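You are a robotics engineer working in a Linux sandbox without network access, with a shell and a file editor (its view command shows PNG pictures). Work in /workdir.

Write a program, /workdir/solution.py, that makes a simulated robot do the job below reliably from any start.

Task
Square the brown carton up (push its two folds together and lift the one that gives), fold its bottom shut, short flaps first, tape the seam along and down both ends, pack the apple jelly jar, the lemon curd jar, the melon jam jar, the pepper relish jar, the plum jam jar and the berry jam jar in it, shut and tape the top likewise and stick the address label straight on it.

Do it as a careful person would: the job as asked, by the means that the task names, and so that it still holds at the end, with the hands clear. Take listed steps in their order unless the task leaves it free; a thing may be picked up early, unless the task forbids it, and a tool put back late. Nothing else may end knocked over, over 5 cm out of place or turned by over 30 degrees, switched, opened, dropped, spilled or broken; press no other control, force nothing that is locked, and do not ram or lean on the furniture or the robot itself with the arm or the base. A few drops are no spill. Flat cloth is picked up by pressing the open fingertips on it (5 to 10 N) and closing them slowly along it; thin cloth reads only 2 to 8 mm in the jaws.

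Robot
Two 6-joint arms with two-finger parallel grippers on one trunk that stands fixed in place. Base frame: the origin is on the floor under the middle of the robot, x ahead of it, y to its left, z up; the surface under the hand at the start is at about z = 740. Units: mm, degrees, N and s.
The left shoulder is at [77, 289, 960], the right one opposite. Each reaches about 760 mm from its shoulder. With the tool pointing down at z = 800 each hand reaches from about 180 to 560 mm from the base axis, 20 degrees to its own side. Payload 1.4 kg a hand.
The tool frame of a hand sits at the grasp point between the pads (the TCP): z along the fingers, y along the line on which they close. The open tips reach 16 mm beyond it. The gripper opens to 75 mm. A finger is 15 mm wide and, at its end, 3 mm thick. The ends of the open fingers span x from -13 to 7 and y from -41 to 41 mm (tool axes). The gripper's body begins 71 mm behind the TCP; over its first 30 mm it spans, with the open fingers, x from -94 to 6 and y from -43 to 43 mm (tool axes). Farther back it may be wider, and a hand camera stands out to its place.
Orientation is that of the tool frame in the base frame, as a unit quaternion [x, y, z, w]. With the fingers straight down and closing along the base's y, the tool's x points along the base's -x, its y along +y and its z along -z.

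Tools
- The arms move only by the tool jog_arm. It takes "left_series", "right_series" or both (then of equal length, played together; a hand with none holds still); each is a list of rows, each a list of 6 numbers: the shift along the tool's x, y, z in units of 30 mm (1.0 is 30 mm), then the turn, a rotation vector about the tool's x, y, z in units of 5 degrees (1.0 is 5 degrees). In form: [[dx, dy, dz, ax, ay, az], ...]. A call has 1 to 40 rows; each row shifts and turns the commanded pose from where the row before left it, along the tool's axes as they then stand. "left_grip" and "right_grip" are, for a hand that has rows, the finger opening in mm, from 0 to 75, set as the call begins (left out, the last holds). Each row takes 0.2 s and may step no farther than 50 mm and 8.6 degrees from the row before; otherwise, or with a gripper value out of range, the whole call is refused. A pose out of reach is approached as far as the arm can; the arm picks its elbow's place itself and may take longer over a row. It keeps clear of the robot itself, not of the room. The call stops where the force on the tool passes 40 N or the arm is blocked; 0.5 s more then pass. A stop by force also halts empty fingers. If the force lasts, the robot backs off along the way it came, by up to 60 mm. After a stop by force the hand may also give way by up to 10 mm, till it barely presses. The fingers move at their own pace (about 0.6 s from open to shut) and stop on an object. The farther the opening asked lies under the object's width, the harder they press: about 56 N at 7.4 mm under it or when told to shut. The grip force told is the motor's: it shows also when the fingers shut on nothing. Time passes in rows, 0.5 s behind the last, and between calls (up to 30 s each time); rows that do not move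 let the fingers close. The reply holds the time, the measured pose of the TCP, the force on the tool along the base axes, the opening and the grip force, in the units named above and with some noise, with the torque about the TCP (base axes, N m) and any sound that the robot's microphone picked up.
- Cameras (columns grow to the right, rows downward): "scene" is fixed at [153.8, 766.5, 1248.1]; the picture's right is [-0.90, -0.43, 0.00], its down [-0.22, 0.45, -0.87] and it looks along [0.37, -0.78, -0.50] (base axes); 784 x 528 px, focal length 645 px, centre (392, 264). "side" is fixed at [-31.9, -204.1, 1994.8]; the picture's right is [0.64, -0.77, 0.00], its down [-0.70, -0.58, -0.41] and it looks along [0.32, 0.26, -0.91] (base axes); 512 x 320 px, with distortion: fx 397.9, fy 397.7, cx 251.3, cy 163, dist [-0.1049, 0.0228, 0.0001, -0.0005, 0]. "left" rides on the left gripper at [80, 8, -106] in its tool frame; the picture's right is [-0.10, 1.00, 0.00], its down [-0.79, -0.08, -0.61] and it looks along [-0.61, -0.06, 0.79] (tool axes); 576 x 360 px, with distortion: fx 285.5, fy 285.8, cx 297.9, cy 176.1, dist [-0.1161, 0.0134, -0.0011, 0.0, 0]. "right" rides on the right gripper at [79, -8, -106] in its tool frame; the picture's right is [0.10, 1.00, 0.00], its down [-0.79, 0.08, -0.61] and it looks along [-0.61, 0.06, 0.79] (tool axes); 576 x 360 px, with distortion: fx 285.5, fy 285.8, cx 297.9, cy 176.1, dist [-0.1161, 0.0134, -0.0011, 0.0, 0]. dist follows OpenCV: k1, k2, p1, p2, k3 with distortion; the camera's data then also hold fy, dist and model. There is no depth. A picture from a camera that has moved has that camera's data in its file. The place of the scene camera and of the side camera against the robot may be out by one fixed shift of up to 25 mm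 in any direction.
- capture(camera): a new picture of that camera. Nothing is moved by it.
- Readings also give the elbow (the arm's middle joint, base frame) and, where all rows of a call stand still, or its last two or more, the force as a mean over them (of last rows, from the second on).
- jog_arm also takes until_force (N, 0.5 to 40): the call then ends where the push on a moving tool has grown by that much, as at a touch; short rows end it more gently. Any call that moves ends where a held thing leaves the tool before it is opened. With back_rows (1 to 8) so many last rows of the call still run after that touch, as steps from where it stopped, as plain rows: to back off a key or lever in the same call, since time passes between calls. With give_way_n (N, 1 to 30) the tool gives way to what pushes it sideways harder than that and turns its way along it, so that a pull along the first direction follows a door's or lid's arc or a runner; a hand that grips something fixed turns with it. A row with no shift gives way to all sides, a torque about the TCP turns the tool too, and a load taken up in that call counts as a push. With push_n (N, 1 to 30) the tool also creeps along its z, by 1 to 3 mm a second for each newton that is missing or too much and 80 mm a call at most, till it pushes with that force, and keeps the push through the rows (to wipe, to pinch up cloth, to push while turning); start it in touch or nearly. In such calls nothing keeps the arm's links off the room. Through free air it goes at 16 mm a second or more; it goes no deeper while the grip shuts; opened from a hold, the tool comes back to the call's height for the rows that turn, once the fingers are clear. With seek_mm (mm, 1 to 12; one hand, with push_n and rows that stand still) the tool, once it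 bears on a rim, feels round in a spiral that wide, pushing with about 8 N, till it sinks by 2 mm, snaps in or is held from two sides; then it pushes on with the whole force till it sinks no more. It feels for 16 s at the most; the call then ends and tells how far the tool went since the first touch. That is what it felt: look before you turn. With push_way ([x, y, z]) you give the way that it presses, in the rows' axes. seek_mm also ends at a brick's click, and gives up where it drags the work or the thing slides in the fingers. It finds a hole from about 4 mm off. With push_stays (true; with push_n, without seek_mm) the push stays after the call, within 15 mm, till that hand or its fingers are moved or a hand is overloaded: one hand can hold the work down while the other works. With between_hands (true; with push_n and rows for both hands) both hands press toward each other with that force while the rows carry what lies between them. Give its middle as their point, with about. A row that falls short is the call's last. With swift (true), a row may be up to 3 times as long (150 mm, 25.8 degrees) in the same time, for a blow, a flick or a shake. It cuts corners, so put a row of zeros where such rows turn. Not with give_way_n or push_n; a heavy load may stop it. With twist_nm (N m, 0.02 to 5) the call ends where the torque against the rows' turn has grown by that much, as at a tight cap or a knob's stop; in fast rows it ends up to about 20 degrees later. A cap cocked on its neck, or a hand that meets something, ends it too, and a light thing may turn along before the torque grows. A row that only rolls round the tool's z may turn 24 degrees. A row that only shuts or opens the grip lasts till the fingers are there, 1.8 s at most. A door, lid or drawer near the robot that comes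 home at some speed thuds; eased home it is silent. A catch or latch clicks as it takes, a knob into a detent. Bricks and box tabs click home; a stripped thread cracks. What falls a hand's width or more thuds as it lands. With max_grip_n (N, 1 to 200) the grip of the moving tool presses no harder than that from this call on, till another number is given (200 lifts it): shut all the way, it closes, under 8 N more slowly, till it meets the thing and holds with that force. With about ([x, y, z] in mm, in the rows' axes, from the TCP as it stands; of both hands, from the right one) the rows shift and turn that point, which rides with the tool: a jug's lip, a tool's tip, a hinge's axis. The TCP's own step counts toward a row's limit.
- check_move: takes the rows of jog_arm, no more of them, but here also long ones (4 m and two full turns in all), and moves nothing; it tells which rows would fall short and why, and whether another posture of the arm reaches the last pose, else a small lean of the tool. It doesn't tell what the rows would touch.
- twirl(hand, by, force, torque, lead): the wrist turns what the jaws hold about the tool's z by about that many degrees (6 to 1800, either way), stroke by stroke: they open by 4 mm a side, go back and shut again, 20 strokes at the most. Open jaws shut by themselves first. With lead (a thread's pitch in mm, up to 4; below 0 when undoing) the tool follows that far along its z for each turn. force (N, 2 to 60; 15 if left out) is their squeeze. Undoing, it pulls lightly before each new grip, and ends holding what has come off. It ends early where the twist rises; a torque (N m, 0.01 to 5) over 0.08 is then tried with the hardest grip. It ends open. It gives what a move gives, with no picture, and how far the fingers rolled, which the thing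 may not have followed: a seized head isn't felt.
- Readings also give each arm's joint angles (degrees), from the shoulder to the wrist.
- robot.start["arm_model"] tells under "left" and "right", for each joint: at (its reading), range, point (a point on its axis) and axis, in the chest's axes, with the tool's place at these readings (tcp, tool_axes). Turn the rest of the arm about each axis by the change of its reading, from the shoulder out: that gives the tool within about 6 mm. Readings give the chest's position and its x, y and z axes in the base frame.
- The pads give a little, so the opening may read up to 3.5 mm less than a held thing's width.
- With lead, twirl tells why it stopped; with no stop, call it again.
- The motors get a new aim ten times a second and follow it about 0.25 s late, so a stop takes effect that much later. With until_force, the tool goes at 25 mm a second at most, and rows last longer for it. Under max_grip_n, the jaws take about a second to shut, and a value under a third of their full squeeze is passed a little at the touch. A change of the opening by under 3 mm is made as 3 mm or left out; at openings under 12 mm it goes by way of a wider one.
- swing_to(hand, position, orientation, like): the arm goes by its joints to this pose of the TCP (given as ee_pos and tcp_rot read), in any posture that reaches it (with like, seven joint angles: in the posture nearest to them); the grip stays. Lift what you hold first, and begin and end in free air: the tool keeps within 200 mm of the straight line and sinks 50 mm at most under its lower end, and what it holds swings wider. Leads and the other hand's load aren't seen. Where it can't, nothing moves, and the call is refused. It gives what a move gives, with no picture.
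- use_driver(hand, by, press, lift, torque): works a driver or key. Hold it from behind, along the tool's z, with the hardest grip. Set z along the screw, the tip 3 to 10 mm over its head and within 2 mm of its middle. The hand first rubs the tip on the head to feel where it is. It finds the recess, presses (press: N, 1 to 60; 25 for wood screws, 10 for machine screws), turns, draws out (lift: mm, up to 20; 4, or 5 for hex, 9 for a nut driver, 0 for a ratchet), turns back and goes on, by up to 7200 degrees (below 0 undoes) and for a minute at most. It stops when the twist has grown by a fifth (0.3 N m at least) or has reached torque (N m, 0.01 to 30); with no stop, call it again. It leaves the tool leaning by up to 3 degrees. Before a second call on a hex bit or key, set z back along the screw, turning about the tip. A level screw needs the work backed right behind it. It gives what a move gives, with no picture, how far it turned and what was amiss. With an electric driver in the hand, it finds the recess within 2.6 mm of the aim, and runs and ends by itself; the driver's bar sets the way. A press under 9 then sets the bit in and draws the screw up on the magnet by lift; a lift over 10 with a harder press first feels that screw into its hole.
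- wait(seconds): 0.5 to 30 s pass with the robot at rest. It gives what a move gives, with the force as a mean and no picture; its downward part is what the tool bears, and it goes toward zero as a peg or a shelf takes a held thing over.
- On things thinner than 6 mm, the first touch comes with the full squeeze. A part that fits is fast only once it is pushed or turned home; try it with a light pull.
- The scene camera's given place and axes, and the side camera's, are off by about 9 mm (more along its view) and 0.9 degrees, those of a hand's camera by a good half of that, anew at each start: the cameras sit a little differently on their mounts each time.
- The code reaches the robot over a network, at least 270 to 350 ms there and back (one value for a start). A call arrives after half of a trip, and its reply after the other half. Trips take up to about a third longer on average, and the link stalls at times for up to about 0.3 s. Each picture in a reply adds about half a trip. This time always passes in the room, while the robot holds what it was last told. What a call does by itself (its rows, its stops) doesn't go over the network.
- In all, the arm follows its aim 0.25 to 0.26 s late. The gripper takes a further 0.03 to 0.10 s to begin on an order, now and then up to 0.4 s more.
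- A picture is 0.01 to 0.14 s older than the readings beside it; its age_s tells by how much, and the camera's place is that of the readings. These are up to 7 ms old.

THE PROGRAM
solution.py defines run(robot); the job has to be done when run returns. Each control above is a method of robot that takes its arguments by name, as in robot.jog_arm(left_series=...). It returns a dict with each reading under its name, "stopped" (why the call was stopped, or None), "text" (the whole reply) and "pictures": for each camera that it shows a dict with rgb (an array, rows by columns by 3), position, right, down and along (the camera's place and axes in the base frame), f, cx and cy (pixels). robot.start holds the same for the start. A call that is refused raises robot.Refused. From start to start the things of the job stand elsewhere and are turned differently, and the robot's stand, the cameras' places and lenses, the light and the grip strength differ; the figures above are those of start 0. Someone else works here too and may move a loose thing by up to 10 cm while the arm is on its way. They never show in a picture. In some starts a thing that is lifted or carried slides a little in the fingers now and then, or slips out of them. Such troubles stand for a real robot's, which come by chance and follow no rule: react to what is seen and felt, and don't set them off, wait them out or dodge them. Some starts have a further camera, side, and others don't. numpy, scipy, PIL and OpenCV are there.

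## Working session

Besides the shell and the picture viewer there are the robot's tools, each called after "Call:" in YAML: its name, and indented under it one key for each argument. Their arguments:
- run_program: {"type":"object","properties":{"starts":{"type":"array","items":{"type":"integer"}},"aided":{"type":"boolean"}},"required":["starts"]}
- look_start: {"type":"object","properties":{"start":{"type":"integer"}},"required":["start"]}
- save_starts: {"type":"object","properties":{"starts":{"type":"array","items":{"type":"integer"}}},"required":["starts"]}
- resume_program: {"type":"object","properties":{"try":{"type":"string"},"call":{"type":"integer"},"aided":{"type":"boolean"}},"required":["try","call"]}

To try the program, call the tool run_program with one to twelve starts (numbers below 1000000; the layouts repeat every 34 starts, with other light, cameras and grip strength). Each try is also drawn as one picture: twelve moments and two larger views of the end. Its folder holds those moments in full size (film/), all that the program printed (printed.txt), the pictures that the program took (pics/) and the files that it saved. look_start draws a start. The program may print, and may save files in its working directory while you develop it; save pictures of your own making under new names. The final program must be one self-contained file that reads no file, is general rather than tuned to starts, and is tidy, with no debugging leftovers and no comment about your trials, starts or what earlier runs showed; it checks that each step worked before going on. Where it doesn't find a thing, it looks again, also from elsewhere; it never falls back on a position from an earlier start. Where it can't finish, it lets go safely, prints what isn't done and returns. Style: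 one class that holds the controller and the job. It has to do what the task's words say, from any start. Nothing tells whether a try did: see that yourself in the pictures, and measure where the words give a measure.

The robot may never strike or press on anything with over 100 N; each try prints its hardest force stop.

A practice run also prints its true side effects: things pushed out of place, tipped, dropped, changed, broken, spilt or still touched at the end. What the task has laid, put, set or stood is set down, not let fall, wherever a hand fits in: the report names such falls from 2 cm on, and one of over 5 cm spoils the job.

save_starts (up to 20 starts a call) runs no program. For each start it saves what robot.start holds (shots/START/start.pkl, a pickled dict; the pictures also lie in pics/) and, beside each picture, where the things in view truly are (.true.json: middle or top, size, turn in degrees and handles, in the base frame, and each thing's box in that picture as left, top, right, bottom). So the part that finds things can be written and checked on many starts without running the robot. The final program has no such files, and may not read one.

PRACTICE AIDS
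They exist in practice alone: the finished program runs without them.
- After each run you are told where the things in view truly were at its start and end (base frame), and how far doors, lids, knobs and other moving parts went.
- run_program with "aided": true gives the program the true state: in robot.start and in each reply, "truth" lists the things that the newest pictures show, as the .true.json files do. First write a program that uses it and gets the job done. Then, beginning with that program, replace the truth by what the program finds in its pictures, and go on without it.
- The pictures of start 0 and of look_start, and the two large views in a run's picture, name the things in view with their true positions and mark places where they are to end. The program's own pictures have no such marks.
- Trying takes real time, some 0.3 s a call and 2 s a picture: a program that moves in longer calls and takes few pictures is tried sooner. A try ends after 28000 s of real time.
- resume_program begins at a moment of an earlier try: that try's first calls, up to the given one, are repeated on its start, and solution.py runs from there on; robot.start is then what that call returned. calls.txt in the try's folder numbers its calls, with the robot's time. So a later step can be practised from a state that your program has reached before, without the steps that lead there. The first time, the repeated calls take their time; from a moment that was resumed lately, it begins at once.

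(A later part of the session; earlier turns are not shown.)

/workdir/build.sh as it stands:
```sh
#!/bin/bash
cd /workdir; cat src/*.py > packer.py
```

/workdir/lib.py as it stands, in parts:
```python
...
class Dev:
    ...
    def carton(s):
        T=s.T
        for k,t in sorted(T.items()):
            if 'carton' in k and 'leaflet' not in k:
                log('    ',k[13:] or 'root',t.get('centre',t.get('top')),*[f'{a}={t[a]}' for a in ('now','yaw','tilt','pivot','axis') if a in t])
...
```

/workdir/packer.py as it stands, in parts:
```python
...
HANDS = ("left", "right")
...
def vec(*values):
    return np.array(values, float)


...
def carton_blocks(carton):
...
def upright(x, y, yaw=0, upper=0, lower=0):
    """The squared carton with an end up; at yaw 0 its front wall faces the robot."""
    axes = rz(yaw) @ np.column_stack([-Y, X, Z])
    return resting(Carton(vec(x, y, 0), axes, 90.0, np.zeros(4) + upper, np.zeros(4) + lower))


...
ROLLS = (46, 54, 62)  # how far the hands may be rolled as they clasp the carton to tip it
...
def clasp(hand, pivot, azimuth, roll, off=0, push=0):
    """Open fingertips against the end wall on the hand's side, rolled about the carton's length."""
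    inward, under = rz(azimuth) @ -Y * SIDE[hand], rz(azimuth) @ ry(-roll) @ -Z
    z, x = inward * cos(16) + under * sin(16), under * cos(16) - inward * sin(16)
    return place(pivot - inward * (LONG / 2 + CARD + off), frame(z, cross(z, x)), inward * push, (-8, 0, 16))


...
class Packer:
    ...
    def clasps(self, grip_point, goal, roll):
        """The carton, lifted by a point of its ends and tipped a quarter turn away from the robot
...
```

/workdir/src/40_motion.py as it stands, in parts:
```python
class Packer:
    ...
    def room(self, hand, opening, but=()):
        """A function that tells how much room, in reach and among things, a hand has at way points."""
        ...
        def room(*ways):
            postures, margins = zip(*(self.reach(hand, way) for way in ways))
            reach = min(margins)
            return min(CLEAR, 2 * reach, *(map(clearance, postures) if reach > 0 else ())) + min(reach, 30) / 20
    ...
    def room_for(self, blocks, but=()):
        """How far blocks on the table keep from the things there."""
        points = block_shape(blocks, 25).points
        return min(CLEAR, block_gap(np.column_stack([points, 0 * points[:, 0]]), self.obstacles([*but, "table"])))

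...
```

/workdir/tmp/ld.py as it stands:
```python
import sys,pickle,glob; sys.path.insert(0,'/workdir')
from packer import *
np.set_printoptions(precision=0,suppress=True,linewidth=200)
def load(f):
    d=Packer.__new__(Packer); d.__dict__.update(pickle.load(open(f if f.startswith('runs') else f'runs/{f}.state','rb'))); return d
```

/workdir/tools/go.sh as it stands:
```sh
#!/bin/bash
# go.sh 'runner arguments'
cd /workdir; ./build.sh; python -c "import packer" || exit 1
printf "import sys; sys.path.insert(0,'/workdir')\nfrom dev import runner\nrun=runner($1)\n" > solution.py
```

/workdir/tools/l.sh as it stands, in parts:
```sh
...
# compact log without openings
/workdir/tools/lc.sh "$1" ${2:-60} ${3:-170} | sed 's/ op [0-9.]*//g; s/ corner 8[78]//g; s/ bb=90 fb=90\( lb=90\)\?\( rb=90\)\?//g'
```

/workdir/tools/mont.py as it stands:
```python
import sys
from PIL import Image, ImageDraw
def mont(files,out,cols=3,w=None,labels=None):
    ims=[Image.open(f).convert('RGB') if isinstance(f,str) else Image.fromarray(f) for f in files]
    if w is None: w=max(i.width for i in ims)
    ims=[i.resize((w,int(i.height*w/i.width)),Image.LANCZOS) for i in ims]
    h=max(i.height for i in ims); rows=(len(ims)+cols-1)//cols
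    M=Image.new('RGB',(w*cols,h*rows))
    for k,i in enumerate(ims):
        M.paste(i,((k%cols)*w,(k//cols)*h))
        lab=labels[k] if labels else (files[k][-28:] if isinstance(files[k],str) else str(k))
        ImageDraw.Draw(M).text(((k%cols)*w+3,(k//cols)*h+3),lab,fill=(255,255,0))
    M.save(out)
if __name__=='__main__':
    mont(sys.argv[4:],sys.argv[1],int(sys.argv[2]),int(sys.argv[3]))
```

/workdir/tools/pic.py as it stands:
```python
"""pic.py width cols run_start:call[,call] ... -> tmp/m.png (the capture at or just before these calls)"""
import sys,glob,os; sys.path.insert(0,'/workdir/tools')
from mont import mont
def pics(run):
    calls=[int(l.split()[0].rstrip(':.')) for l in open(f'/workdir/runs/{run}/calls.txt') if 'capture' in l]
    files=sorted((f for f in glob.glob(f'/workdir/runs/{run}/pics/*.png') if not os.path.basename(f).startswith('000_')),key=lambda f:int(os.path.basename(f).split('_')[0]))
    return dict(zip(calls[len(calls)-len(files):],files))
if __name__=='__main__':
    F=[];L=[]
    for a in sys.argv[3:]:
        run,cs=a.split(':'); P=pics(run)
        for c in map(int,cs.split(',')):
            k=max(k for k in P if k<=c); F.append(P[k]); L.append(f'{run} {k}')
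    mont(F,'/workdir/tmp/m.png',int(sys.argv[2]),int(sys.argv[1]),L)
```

View /workdir/tmp/m.png

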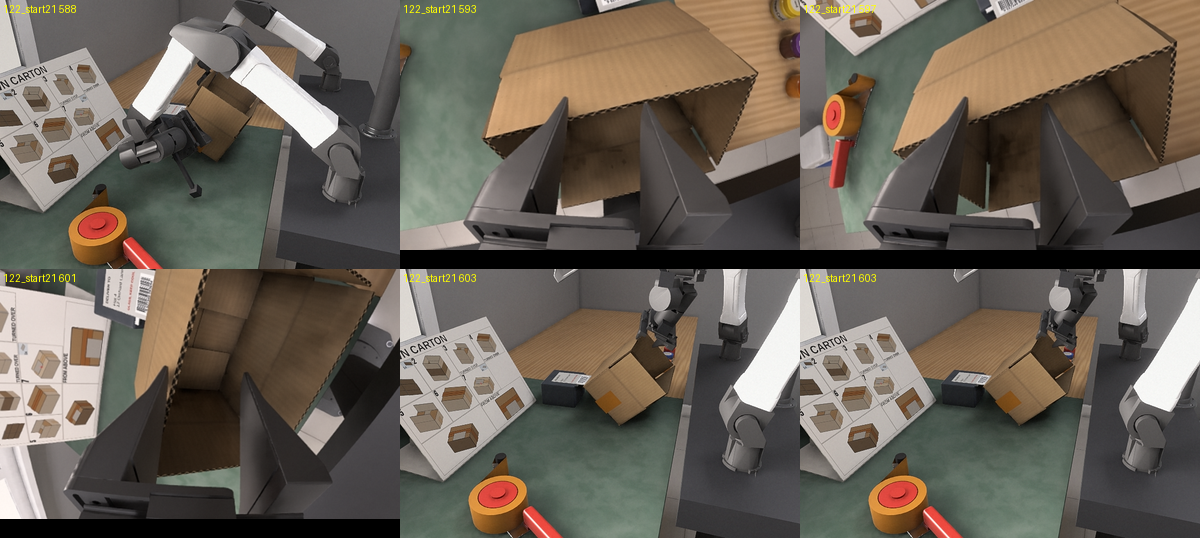

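```bash
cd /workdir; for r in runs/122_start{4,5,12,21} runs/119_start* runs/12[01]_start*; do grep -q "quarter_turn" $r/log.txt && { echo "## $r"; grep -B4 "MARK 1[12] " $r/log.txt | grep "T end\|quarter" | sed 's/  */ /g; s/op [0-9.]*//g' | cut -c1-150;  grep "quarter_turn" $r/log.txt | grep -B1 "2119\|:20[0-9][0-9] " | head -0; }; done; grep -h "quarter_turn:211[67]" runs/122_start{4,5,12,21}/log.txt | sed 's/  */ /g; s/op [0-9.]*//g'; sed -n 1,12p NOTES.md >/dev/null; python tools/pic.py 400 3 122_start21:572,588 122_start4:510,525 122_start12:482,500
```

```text
## runs/122_start4
 506 quarter_turn:2117 l [403.8 107.3 832.2] miss [ 3.8 -2.7 1.4]  r [ 404.1 -106.9 835.1] miss [4.1 3.1 4.3] 
 507 quarter_turn:2119 l [406.4 124.9 835.9] miss [ 6.4 -0.1 5.1]  r [ 401.6 -125.5 835.6] miss [ 1.6 -0.5 4.8] 
 T end [402.1 -0. 818.7] yaw 0.7 tilt 0 corner 87.4 fb=90.1 lb=89.8 lt=-1.0 rb=89.8 rt=0.7
 523 quarter_turn:2117 l [410.5 86.9 820.3] miss [10.5 -3.1 7.8]  r [ 402. -127.8 821.2] miss [2. 2.2 8.7] 
 524 quarter_turn:2119 l [406.2 103.8 817.3] miss [ 6.2 -1.2 4.8]  r [ 403. -145.4 819.3] miss [ 3. -0.4 6.8] 
 T end [409. -20.4 793. ] yaw -2.2 tilt 0 corner 87.4 bb=89.7 lb=89.8 lt=-0.9 rt=0.7
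## runs/122_start5
 502 quarter_turn:2117 l [402.7 106.7 835.8] miss [ 2.7 -3.3 4.9]  r [ 405.1 -108.4 836.2] miss [5.1 1.6 5.2] 
 503 quarter_turn:2119 l [402.5 122.9 837.4] miss [ 2.5 -2.1 6.5]  r [ 403.2 -124.5 833.1] miss [3.2 0.5 2.2] 
 T end [404.1 -0.3 818.7] yaw 1.7 tilt 0 corner 87.4 fb=90.2 lb=89.9 lt=-0.3 rb=89.9 rt=0.4
 535 quarter_turn:2117 l [405.3 86.4 822.2] miss [ 5.3 -3.6 9.1]  r [ 401.9 -128.5 814.3] miss [1.9 1.5 1.3] 
 536 quarter_turn:2119 l [400.7 103.6 820.3] miss [ 0.7 -1.4 7.2]  r [ 403.1 -143.5 816. ] miss [3.1 1.5 2.9] 
 T end [403.9 -19.7 793.1] yaw -1.8 tilt 1 corner 87.4 bb=89.5 lb=89.8 lt=-0.3 rt=0.4
## runs/122_start12
 480 quarter_turn:2117 l [404.3 107.9 837.5] miss [ 4.3 -2.1 6.7]  r [ 405.3 -107.4 838.7] miss [5.3 2.6 7.8] 
 481 quarter_turn:2119 l [403.1 125. 837.3] miss [ 3.1 -0. 6.4]  r [ 401.9 -123.6 837.9] miss [1.9 1.4 7.1] 
 T end [406.8 0.9 818.7] yaw 1.5 tilt 0 corner 87.4 fb=90.2 lb=89.9 lt=-1.0 rb=89.9 rt=0.9
 498 quarter_turn:2117 l [407.8 89.6 819.9] miss [ 7.8 -0.4 7.4]  r [ 400.8 -126. 824.6] miss [ 0.8 4. 12.1] 
 499 quarter_turn:2119 l [402.8 105.5 819.2] miss [2.8 0.5 6.7]  r [ 403. -145. 820.7] miss [3. 0. 8.2] 
 T end [407.3 -17.5 793. ] yaw -1.5 tilt 0 corner 87.4 lb=89.8 lt=-1.0 rb=89.8 rt=0.9
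## runs/122_start21
 570 quarter_turn:2117 l [404.4 106.4 845.1] miss [ 4.4 -3.6 14.4]  r [ 412.7 -106.7 860.9] miss [12.7 3.3 30.2] 
 571 quarter_turn:2119 l [409.1 125.8 832.1] miss [9.1 0.8 1.3]  r [ 401.4 -124.1 834.6] miss [1.4 0.9 3.8] 
 T end [410.7 2. 866. ] yaw 1.8 tilt 29 corner 87.4 lb=90.0 lt=-0.3 rb=90.0 rt=0.6
 586 quarter_turn:2117 l [395. 88.6 832.4] miss [15. -1.4 19.9]  r [ 388. -126. 829.6] miss [ 8. 4. 17.1] 
 587 quarter_turn:2119 l [387.6 105.6 815.7] miss [7.6 0.6 3.2]  r [ 382. -144.5 813. ] miss [2. 0.5 0.5] 
 T end [391.7 -17.8 823.3] yaw -1.8 tilt 30 corner 87.4 bb=89.3 lb=89.9 lt=-0.3 rt=0.6
## runs/119_start1
 442 quarter_turn:2030 l [405.4 107.5 837.5] miss [ 5.4 -2.5 6.7]  r [ 405.1 -107.5 839.6] miss [5.1 2.5 8.8] 
 443 quarter_turn:2032 l [404.6 123.5 836.4] miss [ 4.6 -1.5 5.6]  r [ 403.5 -124.8 835.8] miss [3.5 0.2 4.9] 
 T end [404.1 0.7 818.7] yaw 2.0 tilt 0 corner 87.4 fb=90.1 lb=89.8 lt=-1.1 rb=89.8 rt=0.9
 460 quarter_turn:2030 l [414. 87.6 818.5] miss [14. -2.4 1.9]  r [ 398.4 -126.9 822.7] miss [-1.6 3.1 6. ] 
 461 quarter_turn:2032 l [405. 104.1 819.8] miss [ 5. -0.9 3.2]  r [ 402.1 -145.4 819.1] miss [ 2.1 -0.4 2.5] 
 T end [403.5 -17.3 793. ] yaw 0.0 tilt 0 corner 87.4 bb=89.8 lb=89.8 lt=-1.0 rt=0.9
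## runs/119_start10
 414 quarter_turn:2030 l [404.1 107.9 834.7] miss [ 4.1 -2.1 3.7]  r [ 404.7 -106.9 835.7] miss [4.7 3.1 4.8] 
 415 quarter_turn:2032 l [406.1 125.1 833.9] miss [6.1 0.1 3. ]  r [ 402.9 -124.4 834.9] miss [2.9 0.6 4. ] 
 T end [407.5 2.5 818.7] yaw 1.5 tilt 0 corner 87.4 fb=90.1 lb=89.8 lt=-1.1 rb=89.8 rt=0.9
 431 quarter_turn:2030 l [410.6 88.2 817.7] miss [10.6 -1.8 5.2]  r [ 401.1 -126. 821. ] miss [1.1 4. 8.5] 
 432 quarter_turn:2032 l [406.7 103.9 816.5] miss [ 6.7 -1.1 4. ]  r [ 401.9 -142.9 818.5] miss [1.9 2.1 6. ] 
 T end [407.2 -16.6 793. ] yaw -1.3 tilt 0 corner 87.4 bb=89.7 lb=89.7 lt=-1.1 rt=0.9
## runs/119_start18
 464 quarter_turn:2030 l [401.5 109.7 833.6] miss [ 1.5 -0.3 2.7]  r [ 403.4 -105.9 841.2] miss [ 3.4 4.1 10.3] 
 465 quarter_turn:2032 l [402.4 125.4 835.1] miss [2.4 0.4 4.2]  r [ 403.1 -123.8 837.1] miss [3.1 1.2 6.2] 
 T end [405.9 2.8 818.6] yaw 1.2 tilt 0 corner 87.4 bb=89.7 fb=90.2 lb=89.9 lt=-0.3 rb=89.9 rt=0.5
 497 quarter_turn:2030 l [404.8 89.8 819.2] miss [ 4.8 -0.2 6.7]  r [ 402.8 -126.8 821.7] miss [2.8 3.2 9.2] 
 498 quarter_turn:2032 l [402.3 104.9 817.4] miss [ 2.3 -0.1 4.9]  r [ 403.5 -143. 819.3] miss [3.5 2. 6.8] 
 T end [410.2 -17. 793.2] yaw -2.6 tilt 1 corner 87.4 bb=89.5 fb=90.1 lb=89.8 lt=-0.3 rt=0.5
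## runs/119_start2
 446 quarter_turn:2030 l [398.1 110.1 836. ] miss [-1.9 0.1 5.3]  r [ 402.7 -105.9 839.4] miss [2.7 4.1 8.6] 
 447 quarter_turn:2032 l [399.8 125.4 837.7] miss [-0.2 0.4 6.9]  r [ 401.6 -122.8 836.3] miss [1.6 2.2 5.5] 
 T end [397.3 2.2 818.7] yaw 1.9 tilt 0 corner 87.4 fb=90.1 lb=89.8 lt=-0.6 rb=89.8 rt=1.0
 467 quarter_turn:2030 l [405.1 109.7 821. ] miss [ 5.1 -0.3 4.2]  r [ 399.6 -106.4 824.1] miss [-0.4 3.6 7.3] 
 468 quarter_turn:2032 l [399.2 124. 826.5] miss [-0.8 -1. 9.7]  r [ 401.7 -123.8 824.6] miss [1.7 1.2 7.8] 
 T end [401.5 2.4 793. ] yaw -0.8 tilt 0 corner 87.4 bb=89.7 lb=89.8 lt=-0.5 rt=1.0
## runs/119_start20
 413 quarter_turn:2030 l [400. 107.4 839.5] miss [-0. -2.6 8.6]  r [ 408.9 -107.3 838.9] miss [8.9 2.7 8. ] 
 414 quarter_turn:2032 l [404.6 125.1 835.6] miss [4.6 0.1 4.7]  r [ 403.2 -124.7 835.5] miss [3.2 0.3 4.6] 
 T end [406.9 0.2 818.7] yaw 0.8 tilt 0 corner 87.4 fb=90.2 lb=89.9 lt=-0.9 rb=89.9 rt=0.9
 430 quarter_turn:2030 l [403.7 89.6 820.8] miss [ 3.7 -0.4 4.7]  r [ 400.9 -125.3 823.8] miss [0.9 4.7 7.8] 
 431 quarter_turn:2032 l [402.7 106.2 824. ] miss [2.7 1.2 7.9]  r [ 402.3 -143.1 821.7] miss [2.3 1.9 5.7] 
 T end [404.6 -17.3 793. ] yaw -1.8 tilt 0 corner 87.4 lb=89.9 lt=-0.9 rb=89.9 rt=0.9
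## runs/119_start26
 474 quarter_turn:2030 l [396.9 107. 838.5] miss [-3.1 -3. 7.6]  r [ 400.3 -108.5 839.3] miss [0.3 1.5 8.4] 
 475 quarter_turn:2032 l [400.5 123.5 837.1] miss [ 0.5 -1.5 6.2]  r [ 402.3 -125. 839.2] miss [2.3 0. 8.3] 
 T end [398.8 -0.1 818.6] yaw 0.7 tilt 0 corner 87.4 bb=89.8 fb=90.2 lb=89.9 lt=-0.3 rb=89.9 rt=0.1
 492 quarter_turn:2030 l [399.1 87.7 820.3] miss [-0.9 -2.3 3.9]  r [ 399.9 -127.7 826.8] miss [-0.1 2.3 10.4] 
 493 quarter_turn:2032 l [400.6 105.1 822.1] miss [0.6 0.1 5.7]  r [ 401.6 -143.6 827.1] miss [ 1.6 1.4 10.7] 
 T end [405.2 -18.1 793. ] yaw -1.9 tilt 1 corner 87.4 bb=89.7 lb=89.8 lt=-0.3 rt=0.1
## runs/119_start4
 577 quarter_turn:2030 l [402.1 105.5 837.1] miss [ 2.1 -4.5 6.3]  r [ 403.2 -109.2 836.4] miss [3.2 0.8 5.6] 
 578 quarter_turn:2032 l [403.8 123.3 833.8] miss [ 3.8 -1.7 3. ]  r [ 403. -126.2 836.3] miss [ 3. -1.2 5.5] 
 T end [403.1 -2. 818.7] yaw 0.5 tilt 0 corner 87.4 fb=90.2 lb=89.9 lt=-0.9 rb=89.9 rt=0.9
 594 quarter_turn:2030 l [407.2 88.2 823.4] miss [ 7.2 -1.8 8.7]  r [ 402.4 -127.5 824.3] miss [2.4 2.5 9.6] 
 595 quarter_turn:2032 l [403.2 104.9 816.1] miss [ 3.2 -0.1 1.4]  r [ 402. -145.7 818.7] miss [ 2. -0.7 4.1] 
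 T end [406.5 -19.6 793. ] yaw -1.2 tilt 0 corner 87.4 fb=90.2 lb=89.8 lt=-0.9 rt=0.9
 504 quarter_turn:2116 l [399.9 66.9 870.3] miss [ 1.1 -3.1 3.8]  r [ 404.8 -149.3 868.9] miss [-3.4 0.4 2.4] 
 506 quarter_turn:2117 l [403.8 107.3 832.2] miss [ 3.8 -2.7 1.4]  r [ 404.1 -106.9 835.1] miss [4.1 3.1 4.3] 
 521 quarter_turn:2116 l [379.4 107. 821. ] miss [ 2.1 -0.9 2.3]  r [ 370.8 -109.5 818.6] miss [-8.9 2.6 -0.1] 
 523 quarter_turn:2117 l [410.5 86.9 820.3] miss [10.5 -3.1 7.8]  r [ 402. -127.8 821.2] miss [2. 2.2 8.7] 
 500 quarter_turn:2116 l [427.1 50.5 869.5] miss [-2.5 -2.8 3. ]  r [ 423.4 -166.7 868.8] miss [-0.9 -0.1 2.3] 
 502 quarter_turn:2117 l [402.7 106.7 835.8] miss [ 2.7 -3.3 4.9]  r [ 405.1 -108.4 836.2] miss [5.1 1.6 5.2] 
 533 quarter_turn:2116 l [421.1 101.9 823.9] miss [-3. -1. 5.2]  r [ 412.3 -115.5 822.8] miss [2. 1.2 4.1] 
 535 quarter_turn:2117 l [405.3 86.4 822.2] miss [ 5.3 -3.6 9.1]  r [ 401.9 -128.5 814.3] miss [1.9 1.5 1.3] 
 478 quarter_turn:2116 l [363.3 86.4 868.6] miss [-3.8 -3.1 2.1]  r [ 369. -130.9 866.3] miss [-1.7 -0.5 -0.2] 
 480 quarter_turn:2117 l [404.3 107.9 837.5] miss [ 4.3 -2.1 6.7]  r [ 405.3 -107.4 838.7] miss [5.3 2.6 7.8] 
 496 quarter_turn:2116 l [381.8 107.6 821.8] miss [ 1.4 -0.3 3. ]  r [ 379. -109.9 816.4] miss [-8. 2.1 -2.4] 
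 498 quarter_turn:2117 l [407.8 89.6 819.9] miss [ 7.8 -0.4 7.4]  r [ 400.8 -126. 824.6] miss [ 0.8 4. 12.1] 
 568 quarter_turn:2116 l [366.2 69.5 853. ] miss [ -5.7 -0.4 -13.5]  r [ 373.4 -147.1 867.8] miss [-7.8 2.8 1.3] 
 570 quarter_turn:2117 l [404.4 106.4 845.1] miss [ 4.4 -3.6 14.4]  r [ 412.7 -106.7 860.9] miss [12.7 3.3 30.2] 
 584 quarter_turn:2116 l [404. 112.5 825. ] miss [ 0.9 -1.2 6.1]  r [ 383.2 -103.6 817.3] miss [-10. 2.5 -1.5] 
 586 quarter_turn:2117 l [395. 88.6 832.4] miss [15. -1.4 19.9]  r [ 388. -126. 829.6] miss [ 8. 4. 17.1] 
```

View /workdir/tmp/m.png

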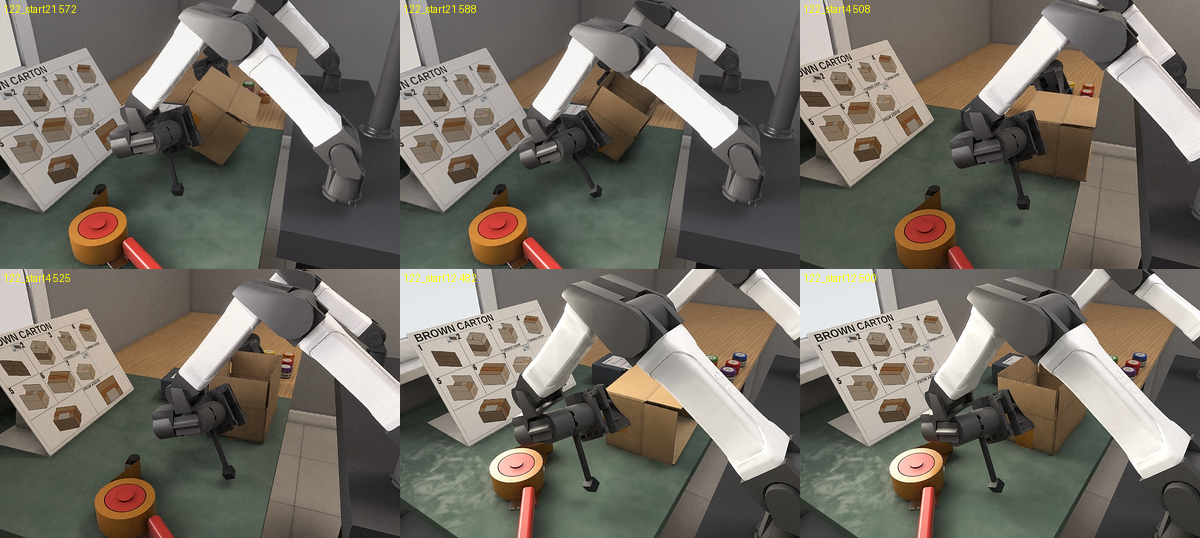

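```bash
cd /workdir; ./build.sh; cat > tmp/qt.py <<'E'
import sys; sys.path.insert(0,'/workdir/tmp')
from ld import *
d=load('122_start21/10'); print(d.places,d.carton.centre)
rooms={h:d.room(h,50,['carton','table']) for h in HANDS}
for gp,c0 in ((vec(0,-15,0),None),):
  for y in (-20,20,60,100,130):
    row=[]
    for x in (340,360,380,400,420,440):
        d.carton=upright(x,y,upper=90)
        best=[]
        for roll in ROLLS:
            steps=d.clasps(gp,vec(x,y),roll)
            hands=[min(rooms[h](*(clasp(h,*steps[k][1:],off) for k,off in ((0,16),(4,0),(8,0),(-1,16)))) for h in [hh]) for hh in HANDS]
            space=min(d.room_for(carton_blocks(c),['carton']) for c,*_ in steps[3::3])
            best.append((min(hands),hands,space))
        b=max(best); row.append(f'{b[1][0]:4.0f},{b[1][1]:4.0f}|{b[2]:3.0f}')
    print(y,*row,sep='   ')
E
python tmp/qt.py
```

```text
{'table edge': array([190.,  -0.,   0.]), 'leaflet': array([663., 210.,  -3.]), 'gun': array([466., 466., -30.]), 'label': array([541., -65.,   4.]), 'pepper relish': array([ 283., -577.,    0.]), 'lemon curd': array([ 446., -409.,    0.]), 'plum jam': array([ 367., -410.,    0.]), 'apple jelly': array([ 361., -496.,    0.]), 'berry jam': array([ 283., -496.,    0.]), 'melon jam': array([ 281., -409.,    0.])} [389. -41. 866.]
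-20     18,  25| 25     23,  25| 25     24,  25| 25     24,  21| 16     26,  25|  2     26,  24|-14
20     22,  17| 25     24,  22| 25     25,  24| 25     18,  24| 10     25,  25|  2     21,  18|-14
60    -63,  19| 25    -50,  19| 25    -40,  19| 25    -29,   5|  8    -18,  14|  2    -10,   6|-15
100    -88, -27| 25    -79, -16| 25    -92,  -7| 25   -106,   3| 25    -98,  -2| 10    -89, -17|  4
130    -91,  14| 25    -96,   5| 25    -90,  13| 25    -91,  15| 25    -91,   1| 25    -85,  -1| 25
```

```bash
cd /workdir; python - <<'E'
import sys; sys.path.insert(0,'tools'); from sub import *
sub('75','''steps[3::3])
            return min(hands, 15) + 3 * min(hands, 2) + 2 * min(space, steps[-1][0].centre[0] - edge - 45, 12) \\
                - np.linalg.norm(goal - wanted) / 8''','''steps[3::2])
            footing = steps[-1][0].centre[0] - edge - 45
            return min(hands, 15) + 3 * min(hands, 2) + min(space, 24) + 2 * min(space, footing, 12) - np.linalg.norm(goal - wanted) / 8''')
E
./build.sh; (timeout 170 python tools/fake.py -v 21 > tmp/f21.txt 2>&1 & timeout 170 python tools/fake.py 9 > tmp/f9.txt 2>&1; wait); cut -c1-220 tmp/f21.txt tmp/f9.txt
```

```text
21
cpu 75 calls 536 rows 5856 pics 76
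   find the things: cpu 0 calls 2 {} 
   move the jars aside: cpu 6 calls 78 {'label': (2, ['pick_jar:1612', 'clear_table:1653']), 'leaflet': (1, ['pick_jar:1612', 'clear_table:1653'])} 
   square the carton up: cpu 14 calls 24 {} carton [392.  94. 796.]
   stand the carton up: cpu 7 calls 13 {'body': (1, ['stand_up:1864'])} carton [351. -93. 866.]
   lay the tape gun ready: cpu 3 calls 14 {} carton [351. -93. 866.]
   fold the bottom's right flap: cpu 1 calls 16 {} carton [375. -40. 866.]
   fold the bottom's left flap: cpu 1 calls 16 {} carton [375. -40. 866.]
   fold the bottom's long flaps: cpu 2 calls 30 {'reach': (1, ['push:1940', 'fold_front_flap:1943'])} carton [375. -40. 866.]
   tack the bottom: cpu 0 calls 13 {} carton [375. -40. 866.]
   tape the bottom: cpu 1 calls 30 {} carton [374. -38. 866.]
   tip the carton over: cpu 3 calls 9 {} carton [380.   0. 819.]
   set the carton upright: cpu 6 calls 9 {} carton [360. -20. 794.]
   pack the jars: cpu 10 calls 114 {} carton [360. -20. 794.]
   fold the top's right flap: cpu 5 calls 18 {} carton [385.  65. 794.]
   fold the top's left flap: cpu 2 calls 16 {} carton [385.  65. 794.]
   fold the top's long flaps: cpu 3 calls 30 {'reach': (-10, ['push:1940', 'fold_front_flap:1943'])} carton [385.  65. 794.]
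   tack the top: cpu 1 calls 13 {} carton [385.  65. 794.]
   tape the top: cpu 2 calls 30 {} carton [385.  65. 794.]
   put the tape gun back: cpu 2 calls 16 {} carton [385.  65. 794.]
   make room for the label: cpu 5 calls 17 {} carton [385. 155. 794.]
   stick the label on: cpu 2 calls 26 {} carton [385. 155. 794.]
   draw the hands back: cpu 0 calls 2 {} carton [385. 155. 794.]
9
cpu 83 calls 560 rows 5906 pics 80
   fold the top's long flaps: cpu 2 calls 30 {'reach': (-2, ['push:1940', 'fold_front_flap:1943'])} 
```

```bash
cd /workdir; cat > solution.py <<'E'
import time
def run(robot):
    t=time.time()
    for _ in range(3): robot.wait(seconds=8)
    print(round(t)%10000, round(time.time())%10000)
E
```

```text
(no output)
```

Call:
run_program:
  starts: [0]
  aided: true

```text
start 0: the program ran to its end; ended at 27 s after 3 calls; force stops 0; side effects: none; picture: runs/124_start0/film.png
truly, at the start (base frame, mm): brown carton middle [380.0, 230.0, 742.0], turned -90.0 degrees; apple jelly jar middle [265.0, -85.0, 761.0], turned -99.0 degrees; brown carton inside top [335.0, 230.0, 818.0], turned -90.0 degrees; lemon curd jar middle [234.0, -181.0, 761.0], turned -174.0 degrees; melon jam jar middle [347.0, -85.0, 761.0], turned -81.0 degrees; pepper relish jar middle [356.0, -225.0, 761.0], turned -9.0 degrees; plum jam jar middle [450.0, -66.0, 761.0], turned -143.0 degrees; berry jam jar middle [552.0, 11.0, 761.0], turned 52.0 degrees; address label middle [550.0, -160.0, 815.0], turned -90.0 degrees; brown carton back bottom flap middle [291.0, 80.0, 751.0], turned to 0.0 degrees (shut 90.0, open 0.0); brown carton back wall middle [380.0, 80.0, 751.0], turned to 178.0 degrees (shut 90.0, open 0.0); brown carton right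 bottom flap middle [295.0, 50.0, 744.0], turned to -0.0 degrees (shut 90.0, open 0.0); brown carton right wall middle [380.0, 50.0, 744.0], turned to 2.0 degrees (shut 90.0, open 0.0); brown carton front bottom flap middle [291.0, 230.0, 742.0], turned to 0.0 degrees (shut 90.0, open 0.0); brown carton back top flap middle [469.0, 80.0, 751.0], turned to 0.0 degrees (shut 90.0, open 0.0); brown carton left bottom flap middle [295.0, 260.0, 748.0], turned to 0.0 degrees (shut 90.0, open 0.0)
truly, at the end (base frame, mm): brown carton middle [380.0, 230.0, 742.0], turned -90.0 degrees; apple jelly jar middle [265.0, -85.0, 761.0], turned -99.0 degrees; brown carton inside top [335.0, 230.0, 818.0], turned -90.0 degrees; lemon curd jar middle [234.0, -181.0, 761.0], turned -174.0 degrees; melon jam jar middle [347.0, -85.0, 761.0], turned -81.0 degrees; pepper relish jar middle [356.0, -225.0, 761.0], turned -9.0 degrees; plum jam jar middle [450.0, -66.0, 761.0], turned -143.0 degrees; berry jam jar middle [552.0, 11.0, 761.0], turned 52.0 degrees; address label middle [550.0, -160.0, 815.0], turned -90.0 degrees; brown carton back bottom flap middle [291.0, 80.0, 751.0], turned to 0.0 degrees (shut 90.0, open 0.0); brown carton back wall middle [380.0, 80.0, 751.0], turned to 178.0 degrees (shut 90.0, open 0.0); brown carton right bottom flap middle [295.0, 50.0, 744.0], turned to -0.0 degrees (shut 90.0, open 0.0); brown carton right wall middle [380.0, 50.0, 744.0], turned to 2.0 degrees (shut 90.0, open 0.0); brown carton front bottom flap middle [291.0, 230.0, 742.0], turned to 0.0 degrees (shut 90.0, open 0.0); brown carton back top flap middle [469.0, 80.0, 751.0], turned to 0.0 degrees (shut 90.0, open 0.0); brown carton left bottom flap middle [295.0, 260.0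, 748.0], turned to 0.0 degrees (shut 90.0, open 0.0)
truly, parts that move: brown carton back bottom flap turns from 90 (shut) to 0 (open) degrees: 0 at the start, 0 to 0 on the way, 0 at the end; brown carton back wall turns from 90 (shut) to 0 (open) degrees: 178 at the start, 178 to 178 on the way, 178 at the end; brown carton right bottom flap turns from 90 (shut) to 0 (open) degrees: -0 at the start, -0 to -0 on the way, -0 at the end; brown carton right wall turns from 90 (shut) to 0 (open) degrees: 2 at the start, 2 to 2 on the way, 2 at the end; brown carton front bottom flap turns from 90 (shut) to 0 (open) degrees: 0 at the start, 0 to 0 on the way, 0 at the end; brown carton back top flap turns from 90 (shut) to 0 (open) degrees: 0 at the start, 0 to 0 on the way, 0 at the end; brown carton left bottom flap turns from 90 (shut) to 0 (open) degrees: 0 at the start, 0 to 0 on the way, 0 at the end
6909 6925
```

Call:
run_program:
  starts: [1]
  aided: true

```text
start 1: the program ran to its end; ended at 27 s after 3 calls; force stops 0; side effects: none; picture: runs/125_start1/film.png
truly, at the start (base frame, mm): brown carton middle [318.0, 240.0, 742.0], turned -76.0 degrees; apple jelly jar middle [271.0, -78.0, 761.0], turned 135.0 degrees; brown carton inside top [275.0, 229.0, 818.0], turned -76.0 degrees; lemon curd jar middle [234.0, -165.0, 761.0], turned 95.0 degrees; melon jam jar middle [406.0, -80.0, 761.0], turned -168.0 degrees; pepper relish jar middle [310.0, -166.0, 761.0], turned -105.0 degrees; plum jam jar middle [559.0, 16.0, 761.0], turned 46.0 degrees; berry jam jar middle [439.0, -164.0, 761.0], turned 150.0 degrees; address label middle [557.0, -164.0, 815.0], turned -83.0 degrees; brown carton back wall middle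 [354.0, 95.0, 751.0], turned to 178.0 degrees (shut 90.0, open 0.0); brown carton back bottom flap middle [268.0, 73.0, 751.0], turned to 0.0 degrees (shut 90.0, open 0.0); brown carton right wall middle [362.0, 65.0, 744.0], turned to 2.0 degrees (shut 90.0, open 0.0); brown carton right bottom flap middle [279.0, 45.0, 744.0], turned to -0.0 degrees (shut 90.0, open 0.0); brown carton back top flap middle [441.0, 116.0, 751.0], turned to 0.0 degrees (shut 90.0, open 0.0); brown carton front bottom flap middle [232.0, 218.0, 742.0], turned to 0.0 degrees (shut 90.0, open 0.0); brown carton left wall middle [311.0, 269.0, 748.0], turned to 2.0 degrees (shut 90.0, open 0.0)
truly, at the end (base frame, mm): brown carton middle [318.0, 240.0, 742.0], turned -76.0 degrees; apple jelly jar middle [271.0, -78.0, 761.0], turned 135.0 degrees; brown carton inside top [275.0, 229.0, 818.0], turned -76.0 degrees; lemon curd jar middle [234.0, -165.0, 761.0], turned 95.0 degrees; melon jam jar middle [406.0, -80.0, 761.0], turned -168.0 degrees; pepper relish jar middle [310.0, -166.0, 761.0], turned -105.0 degrees; plum jam jar middle [559.0, 16.0, 761.0], turned 46.0 degrees; berry jam jar middle [439.0, -164.0, 761.0], turned 150.0 degrees; address label middle [557.0, -164.0, 815.0], turned -83.0 degrees; brown carton back wall middle [354.0, 95.0, 751.0], turned to 178.0 degrees (shut 90.0, open 0.0); brown carton back bottom flap middle [268.0, 73.0, 751.0], turned to 0.0 degrees (shut 90.0, open 0.0); brown carton right wall middle [362.0, 65.0, 744.0], turned to 2.0 degrees (shut 90.0, open 0.0); brown carton right bottom flap middle [279.0, 45.0, 744.0], turned to -0.0 degrees (shut 90.0, open 0.0); brown carton back top flap middle [441.0, 116.0, 751.0], turned to 0.0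 degrees (shut 90.0, open 0.0); brown carton front bottom flap middle [232.0, 218.0, 742.0], turned to 0.0 degrees (shut 90.0, open 0.0); brown carton left wall middle [311.0, 269.0, 748.0], turned to 2.0 degrees (shut 90.0, open 0.0)
truly, parts that move: brown carton back wall turns from 90 (shut) to 0 (open) degrees: 178 at the start, 178 to 178 on the way, 178 at the end; brown carton back bottom flap turns from 90 (shut) to 0 (open) degrees: 0 at the start, 0 to 0 on the way, 0 at the end; brown carton right wall turns from 90 (shut) to 0 (open) degrees: 2 at the start, 2 to 2 on the way, 2 at the end; brown carton right bottom flap turns from 90 (shut) to 0 (open) degrees: -0 at the start, -0 to -0 on the way, -0 at the end; brown carton back top flap turns from 90 (shut) to 0 (open) degrees: 0 at the start, 0 to 0 on the way, 0 at the end; brown carton front bottom flap turns from 90 (shut) to 0 (open) degrees: 0 at the start, 0 to 0 on the way, 0 at the end; brown carton left wall turns from 90 (shut) to 0 (open) degrees: 2 at the start, 2 to 2 on the way, 2 at the end
6959 6976
```

```bash
cd /workdir; tools/go.sh "verbose=1,limit=3700"; cat solution.py; cp -r src tmp/src_126
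```

```text
import sys; sys.path.insert(0,'/workdir')
from dev import runner
run=runner(verbose=1,limit=3700)
```

Call:
run_program:
  starts: [3,6,8,9,11,13,14,15,16,19,22,23]
  aided: true

```text
start 3: the program ran to its end; ended at 790 s after 323 calls; force stops 0; side effects: none; picture: runs/126_start3/film.png
truly, at the start (base frame, mm): brown carton middle [420.0, 238.0, 742.0], turned -7.0 degrees; apple jelly jar middle [576.0, -96.0, 761.0], turned -23.0 degrees; brown carton inside top [415.0, 194.0, 818.0], turned -7.0 degrees; lemon curd jar middle [354.0, -177.0, 761.0], turned 51.0 degrees; melon jam jar middle [554.0, 24.0, 761.0], turned 117.0 degrees; pepper relish jar middle [457.0, -72.0, 761.0], turned -170.0 degrees; plum jam jar middle [640.0, 19.0, 761.0], turned -88.0 degrees; berry jam jar middle [377.0, 37.0, 761.0], turned 74.0 degrees; address label middle [664.0, -91.0, 815.0], turned -86.0 degrees; brown carton left bottom flap middle [381.0, 157.0, 748.0], turned to 0.0 degrees (shut 90.0, open 0.0); brown carton front bottom flap middle [410.0, 150.0, 742.0], turned to 0.0 degrees (shut 90.0, open 0.0); brown carton left wall middle [391.0, 242.0, 748.0], turned to 2.0 degrees (shut 90.0, open 0.0); brown carton left top flap middle [400.0, 326.0, 748.0], turned to 0.0 degrees (shut 90.0, open 0.0); brown carton front top flap middle [431.0, 326.0, 742.0], turned to 0.0 degrees (shut 90.0, open 0.0); brown carton back bottom flap middle [559.0, 133.0, 751.0], turned to 0.0 degrees (shut 90.0, open 0.0); brown carton back wall middle [569.0, 221.0, 751.0], turned to 178.0 degrees (shut 90.0, open 0.0)
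truly, at the end (base frame, mm): brown carton middle [458.0, 143.0, 742.0], turned -88.0 degrees; apple jelly jar middle [423.0, -412.0, 761.0], turned -84.0 degrees; brown carton inside top [414.0, 141.0, 818.0], turned -88.0 degrees; lemon curd jar middle [338.0, -667.0, 761.0], turned -43.0 degrees; melon jam jar middle [342.0, -493.0, 761.0], turned 46.0 degrees; pepper relish jar middle [421.0, -496.0, 761.0], turned 130.0 degrees; plum jam jar middle [340.0, -405.0, 761.0], turned -45.0 degrees; berry jam jar middle [343.0, -572.0, 761.0], turned 54.0 degrees; address label middle [664.0, -91.0, 815.0], turned -86.0 degrees; brown carton right bottom flap middle [380.0, -40.0, 744.0], turned to -0.1 degrees (shut 90.0, open 0.0); brown carton back bottom flap middle [375.0, -10.0, 751.0], turned to 0.5 degrees (shut 90.0, open 0.0); brown carton right wall middle [465.0, -37.0, 744.0], turned to 2.0 degrees (shut 90.0, open 0.0); brown carton back wall middle [464.0, -7.0, 751.0], turned to 178.0 degrees (shut 90.0, open 0.0); red tape gun middle [488.0, 445.0, 769.0], turned -3.0 degrees
truly, parts that move: brown carton left bottom flap turns from 90 (shut) to 0 (open) degrees: 0 at the start, 0 to 0 on the way, 0 at the end; brown carton front bottom flap turns from 90 (shut) to 0 (open) degrees: 0 at the start, 0 to 0.1 on the way, 0.1 at the end; brown carton left wall turns from 90 (shut) to 0 (open) degrees: 2 at the start, 2 to 2 on the way, 2 at the end; brown carton left top flap turns from 90 (shut) to 0 (open) degrees: 0 at the start, 0 to 0 on the way, 0 at the end; brown carton front top flap turns from 90 (shut) to 0 (open) degrees: 0 at the start, 0 to 0.1 on the way, 0.1 at the end; brown carton back bottom flap turns from 90 (shut) to 0 (open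) degrees: 0 at the start, 0 to 0.5 on the way, 0.5 at the end; brown carton back wall turns from 90 (shut) to 0 (open) degrees: 178 at the start, 178 to 178 on the way, 178 at the end; brown carton back top flap turns from 90 (shut) to 0 (open) degrees: 0 at the start, 0 to 0 on the way, 0 at the end
Stopped: the right hand cannot reach its place. Not done: stand the carton up; lay the tape gun ready; fold the bottom's right flap; fold the bottom's left flap; fold the bottom's long flaps; tack the bottom; tape the bottom; tip the carton over; set the carton upright; pack the jars; fold the top's right flap; fold the top's left flap; fold the top's long flaps; tack the top; tape the top; put the tape gun back; make room for the label; stick the label on; draw the hands back.

start 6: the program ran to its end; ended at 2146 s after 814 calls; force stops 0; side effects: none; picture: runs/126_start6/film.png
truly, at the start (base frame, mm): brown carton middle [516.0, 95.0, 742.0], turned 179.0 degrees; apple jelly jar middle [354.0, -93.0, 761.0], turned 80.0 degrees; brown carton inside top [517.0, 140.0, 818.0], turned 179.0 degrees; lemon curd jar middle [352.0, -270.0, 761.0], turned 134.0 degrees; melon jam jar middle [500.0, -171.0, 761.0], turned -93.0 degrees; pepper relish jar middle [456.0, -274.0, 761.0], turned 7.0 degrees; plum jam jar middle [578.0, -195.0, 761.0], turned -97.0 degrees; berry jam jar middle [712.0, -138.0, 761.0], turned 117.0 degrees; address label middle [662.0, -253.0, 815.0], turned -93.0 degrees; brown carton right top flap middle [334.0, 15.0, 744.0], turned to -0.0 degrees (shut 90.0, open 0.0); brown carton right wall middle [336.0, 100.0, 744.0], turned to 2.0 degrees (shut 90.0, open 0.0); brown carton back top flap middle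 [364.0, 10.0, 751.0], turned to 0.0 degrees (shut 90.0, open 0.0); brown carton back wall middle [366.0, 99.0, 751.0], turned to 178.0 degrees (shut 90.0, open 0.0); brown carton right bottom flap middle [338.0, 184.0, 744.0], turned to -0.0 degrees (shut 90.0, open 0.0); brown carton back bottom flap middle [369.0, 188.0, 751.0], turned to 0.0 degrees (shut 90.0, open 0.0); brown carton front top flap middle [514.0, 6.0, 742.0], turned to 0.0 degrees (shut 90.0, open 0.0)
truly, at the end (base frame, mm): brown carton middle [512.0, 60.0, 792.0], turned -89.0 degrees; apple jelly jar middle [466.0, 125.0, 769.0], turned -126.0 degrees; brown carton inside top [435.0, 58.0, 748.0], turned -89.0 degrees; lemon curd jar middle [394.0, 112.0, 769.0], turned -158.0 degrees; melon jam jar middle [483.0, -14.0, 769.0], turned -63.0 degrees; pepper relish jar middle [404.0, -19.0, 769.0], turned 155.0 degrees; plum jam jar middle [403.0, 58.0, 765.0], turned -170.0 degrees; berry jam jar middle [481.0, 56.0, 765.0], turned -110.0 degrees; address label middle [463.0, 55.0, 846.0], turned 2.0 degrees; brown carton left wall middle [433.0, 162.0, 792.0], turned to 87.4 degrees (shut 90.0, open 0.0); brown carton left top flap middle [435.0, 124.0, 839.0], turned to 89.8 degrees (shut 90.0, open 0.0); brown carton back top flap middle [397.0, 51.0, 843.0], turned to 89.9 degrees (shut 90.0, open 0.0); red tape gun middle [558.0, 321.0, 769.0], turned 16.0 degrees; brown carton left bottom flap middle [435.0, 124.0, 745.0], turned to 89.7 degrees (shut 90.0, open 0.0); brown carton back wall middle [359.0, 50.0, 792.0], turned to 92.6 degrees (shut 90.0, open 0.0); brown carton front top flap middle [474.0, 59.0, 843.0], turned to 90.1 degrees (shut 90.0, open 0.0)
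truly, parts that move: brown carton right top flap turns from 90 (shut) to 0 (open) degrees: -0 at the start, -1.5 to 129 on the way, 89.8 at the end; brown carton right wall turns from 90 (shut) to 0 (open) degrees: 2 at the start, 2 to 90 on the way, 87.4 at the end; brown carton back top flap turns from 90 (shut) to 0 (open) degrees: 0 at the start, -1.1 to 90.4 on the way, 89.9 at the end; brown carton back wall turns from 90 (shut) to 0 (open) degrees: 178 at the start, 79.2 to 178 on the way, 92.6 at the end; brown carton right bottom flap turns from 90 (shut) to 0 (open) degrees: -0 at the start, -0 to 124.4 on the way, 89.7 at the end; brown carton back bottom flap turns from 90 (shut) to 0 (open) degrees: 0 at the start, -9.6 to 90.3 on the way, 90 at the end; brown carton front top flap turns from 90 (shut) to 0 (open) degrees: 0 at the start, -1.5 to 90.3 on the way, 90.1 at the end; brown carton front bottom flap turns from 90 (shut) to 0 (open) degrees: 0 at the start, -1 to 90.3 on the way, 90 at the end

start 8: the program ran to its end; ended at 2125 s after 833 calls; force stops 0; side effects: none; picture: runs/126_start8/film.png
truly, at the start (base frame, mm): brown carton middle [528.0, 275.0, 742.0], turned -81.0 degrees; apple jelly jar middle [580.0, -108.0, 761.0], turned -119.0 degrees; brown carton inside top [484.0, 268.0, 818.0], turned -81.0 degrees; lemon curd jar middle [454.0, -175.0, 761.0], turned 12.0 degrees; melon jam jar middle [386.0, 103.0, 761.0], turned -103.0 degrees; pepper relish jar middle [482.0, -20.0, 761.0], turned 174.0 degrees; plum jam jar middle [669.0, -25.0, 761.0], turned 115.0 degrees; berry jam jar middle [576.0, -16.0, 761.0], turned 29.0 degrees; address label middle [755.0, -114.0, 815.0], turned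 -94.0 degrees; brown carton back bottom flap middle [464.0, 113.0, 751.0], turned to 0.0 degrees (shut 90.0, open 0.0); brown carton front bottom flap middle [440.0, 261.0, 742.0], turned to 0.0 degrees (shut 90.0, open 0.0); brown carton right bottom flap middle [473.0, 84.0, 744.0], turned to -0.0 degrees (shut 90.0, open 0.0); brown carton left bottom flap middle [439.0, 291.0, 748.0], turned to 0.0 degrees (shut 90.0, open 0.0); brown carton back wall middle [552.0, 127.0, 751.0], turned to 178.0 degrees (shut 90.0, open 0.0); brown carton right wall middle [557.0, 97.0, 744.0], turned to 2.0 degrees (shut 90.0, open 0.0); brown carton left wall middle [523.0, 305.0, 748.0], turned to 2.0 degrees (shut 90.0, open 0.0)
truly, at the end (base frame, mm): brown carton middle [476.0, 89.0, 792.0], turned -89.0 degrees; apple jelly jar middle [445.0, 19.0, 769.0], turned -131.0 degrees; brown carton inside top [399.0, 87.0, 748.0], turned -89.0 degrees; lemon curd jar middle [360.0, 153.0, 769.0], turned 145.0 degrees; melon jam jar middle [374.0, 14.0, 769.0], turned 169.0 degrees; pepper relish jar middle [429.0, 163.0, 769.0], turned -108.0 degrees; plum jam jar middle [435.0, 90.0, 765.0], turned -100.0 degrees; berry jam jar middle [364.0, 91.0, 767.0], turned 39.0 degrees; address label middle [430.0, 87.0, 845.0], turned 3.0 degrees; brown carton left top flap middle [399.0, 153.0, 839.0], turned to 89.8 degrees (shut 90.0, open 0.0); brown carton left wall middle [397.0, 191.0, 792.0], turned to 87.4 degrees (shut 90.0, open 0.0); brown carton back top flap middle [361.0, 80.0, 843.0], turned to 89.9 degrees (shut 90.0, open 0.0); brown carton front top flap middle [438.0, 88.0, 843.0], turned to 90.1 degrees (shut 90.0, open 0.0); brown carton right wall middle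 [402.0, -23.0, 792.0], turned to 87.4 degrees (shut 90.0, open 0.0); brown carton left bottom flap middle [399.0, 153.0, 745.0], turned to 89.7 degrees (shut 90.0, open 0.0); brown carton back wall middle [323.0, 79.0, 792.0], turned to 92.6 degrees (shut 90.0, open 0.0)
truly, parts that move: brown carton back bottom flap turns from 90 (shut) to 0 (open) degrees: 0 at the start, -10 to 90.3 on the way, 90 at the end; brown carton front bottom flap turns from 90 (shut) to 0 (open) degrees: 0 at the start, -1.9 to 90.3 on the way, 90 at the end; brown carton right bottom flap turns from 90 (shut) to 0 (open) degrees: -0 at the start, -0 to 127.3 on the way, 89.7 at the end; brown carton left bottom flap turns from 90 (shut) to 0 (open) degrees: 0 at the start, 0 to 136.7 on the way, 89.7 at the end; brown carton back wall turns from 90 (shut) to 0 (open) degrees: 178 at the start, 76.9 to 178 on the way, 92.6 at the end; brown carton right wall turns from 90 (shut) to 0 (open) degrees: 2 at the start, 2 to 88.7 on the way, 87.4 at the end; brown carton left wall turns from 90 (shut) to 0 (open) degrees: 2 at the start, 2 to 103.1 on the way, 87.4 at the end; brown carton left top flap turns from 90 (shut) to 0 (open) degrees: 0 at the start, -2.3 to 129 on the way, 89.8 at the end

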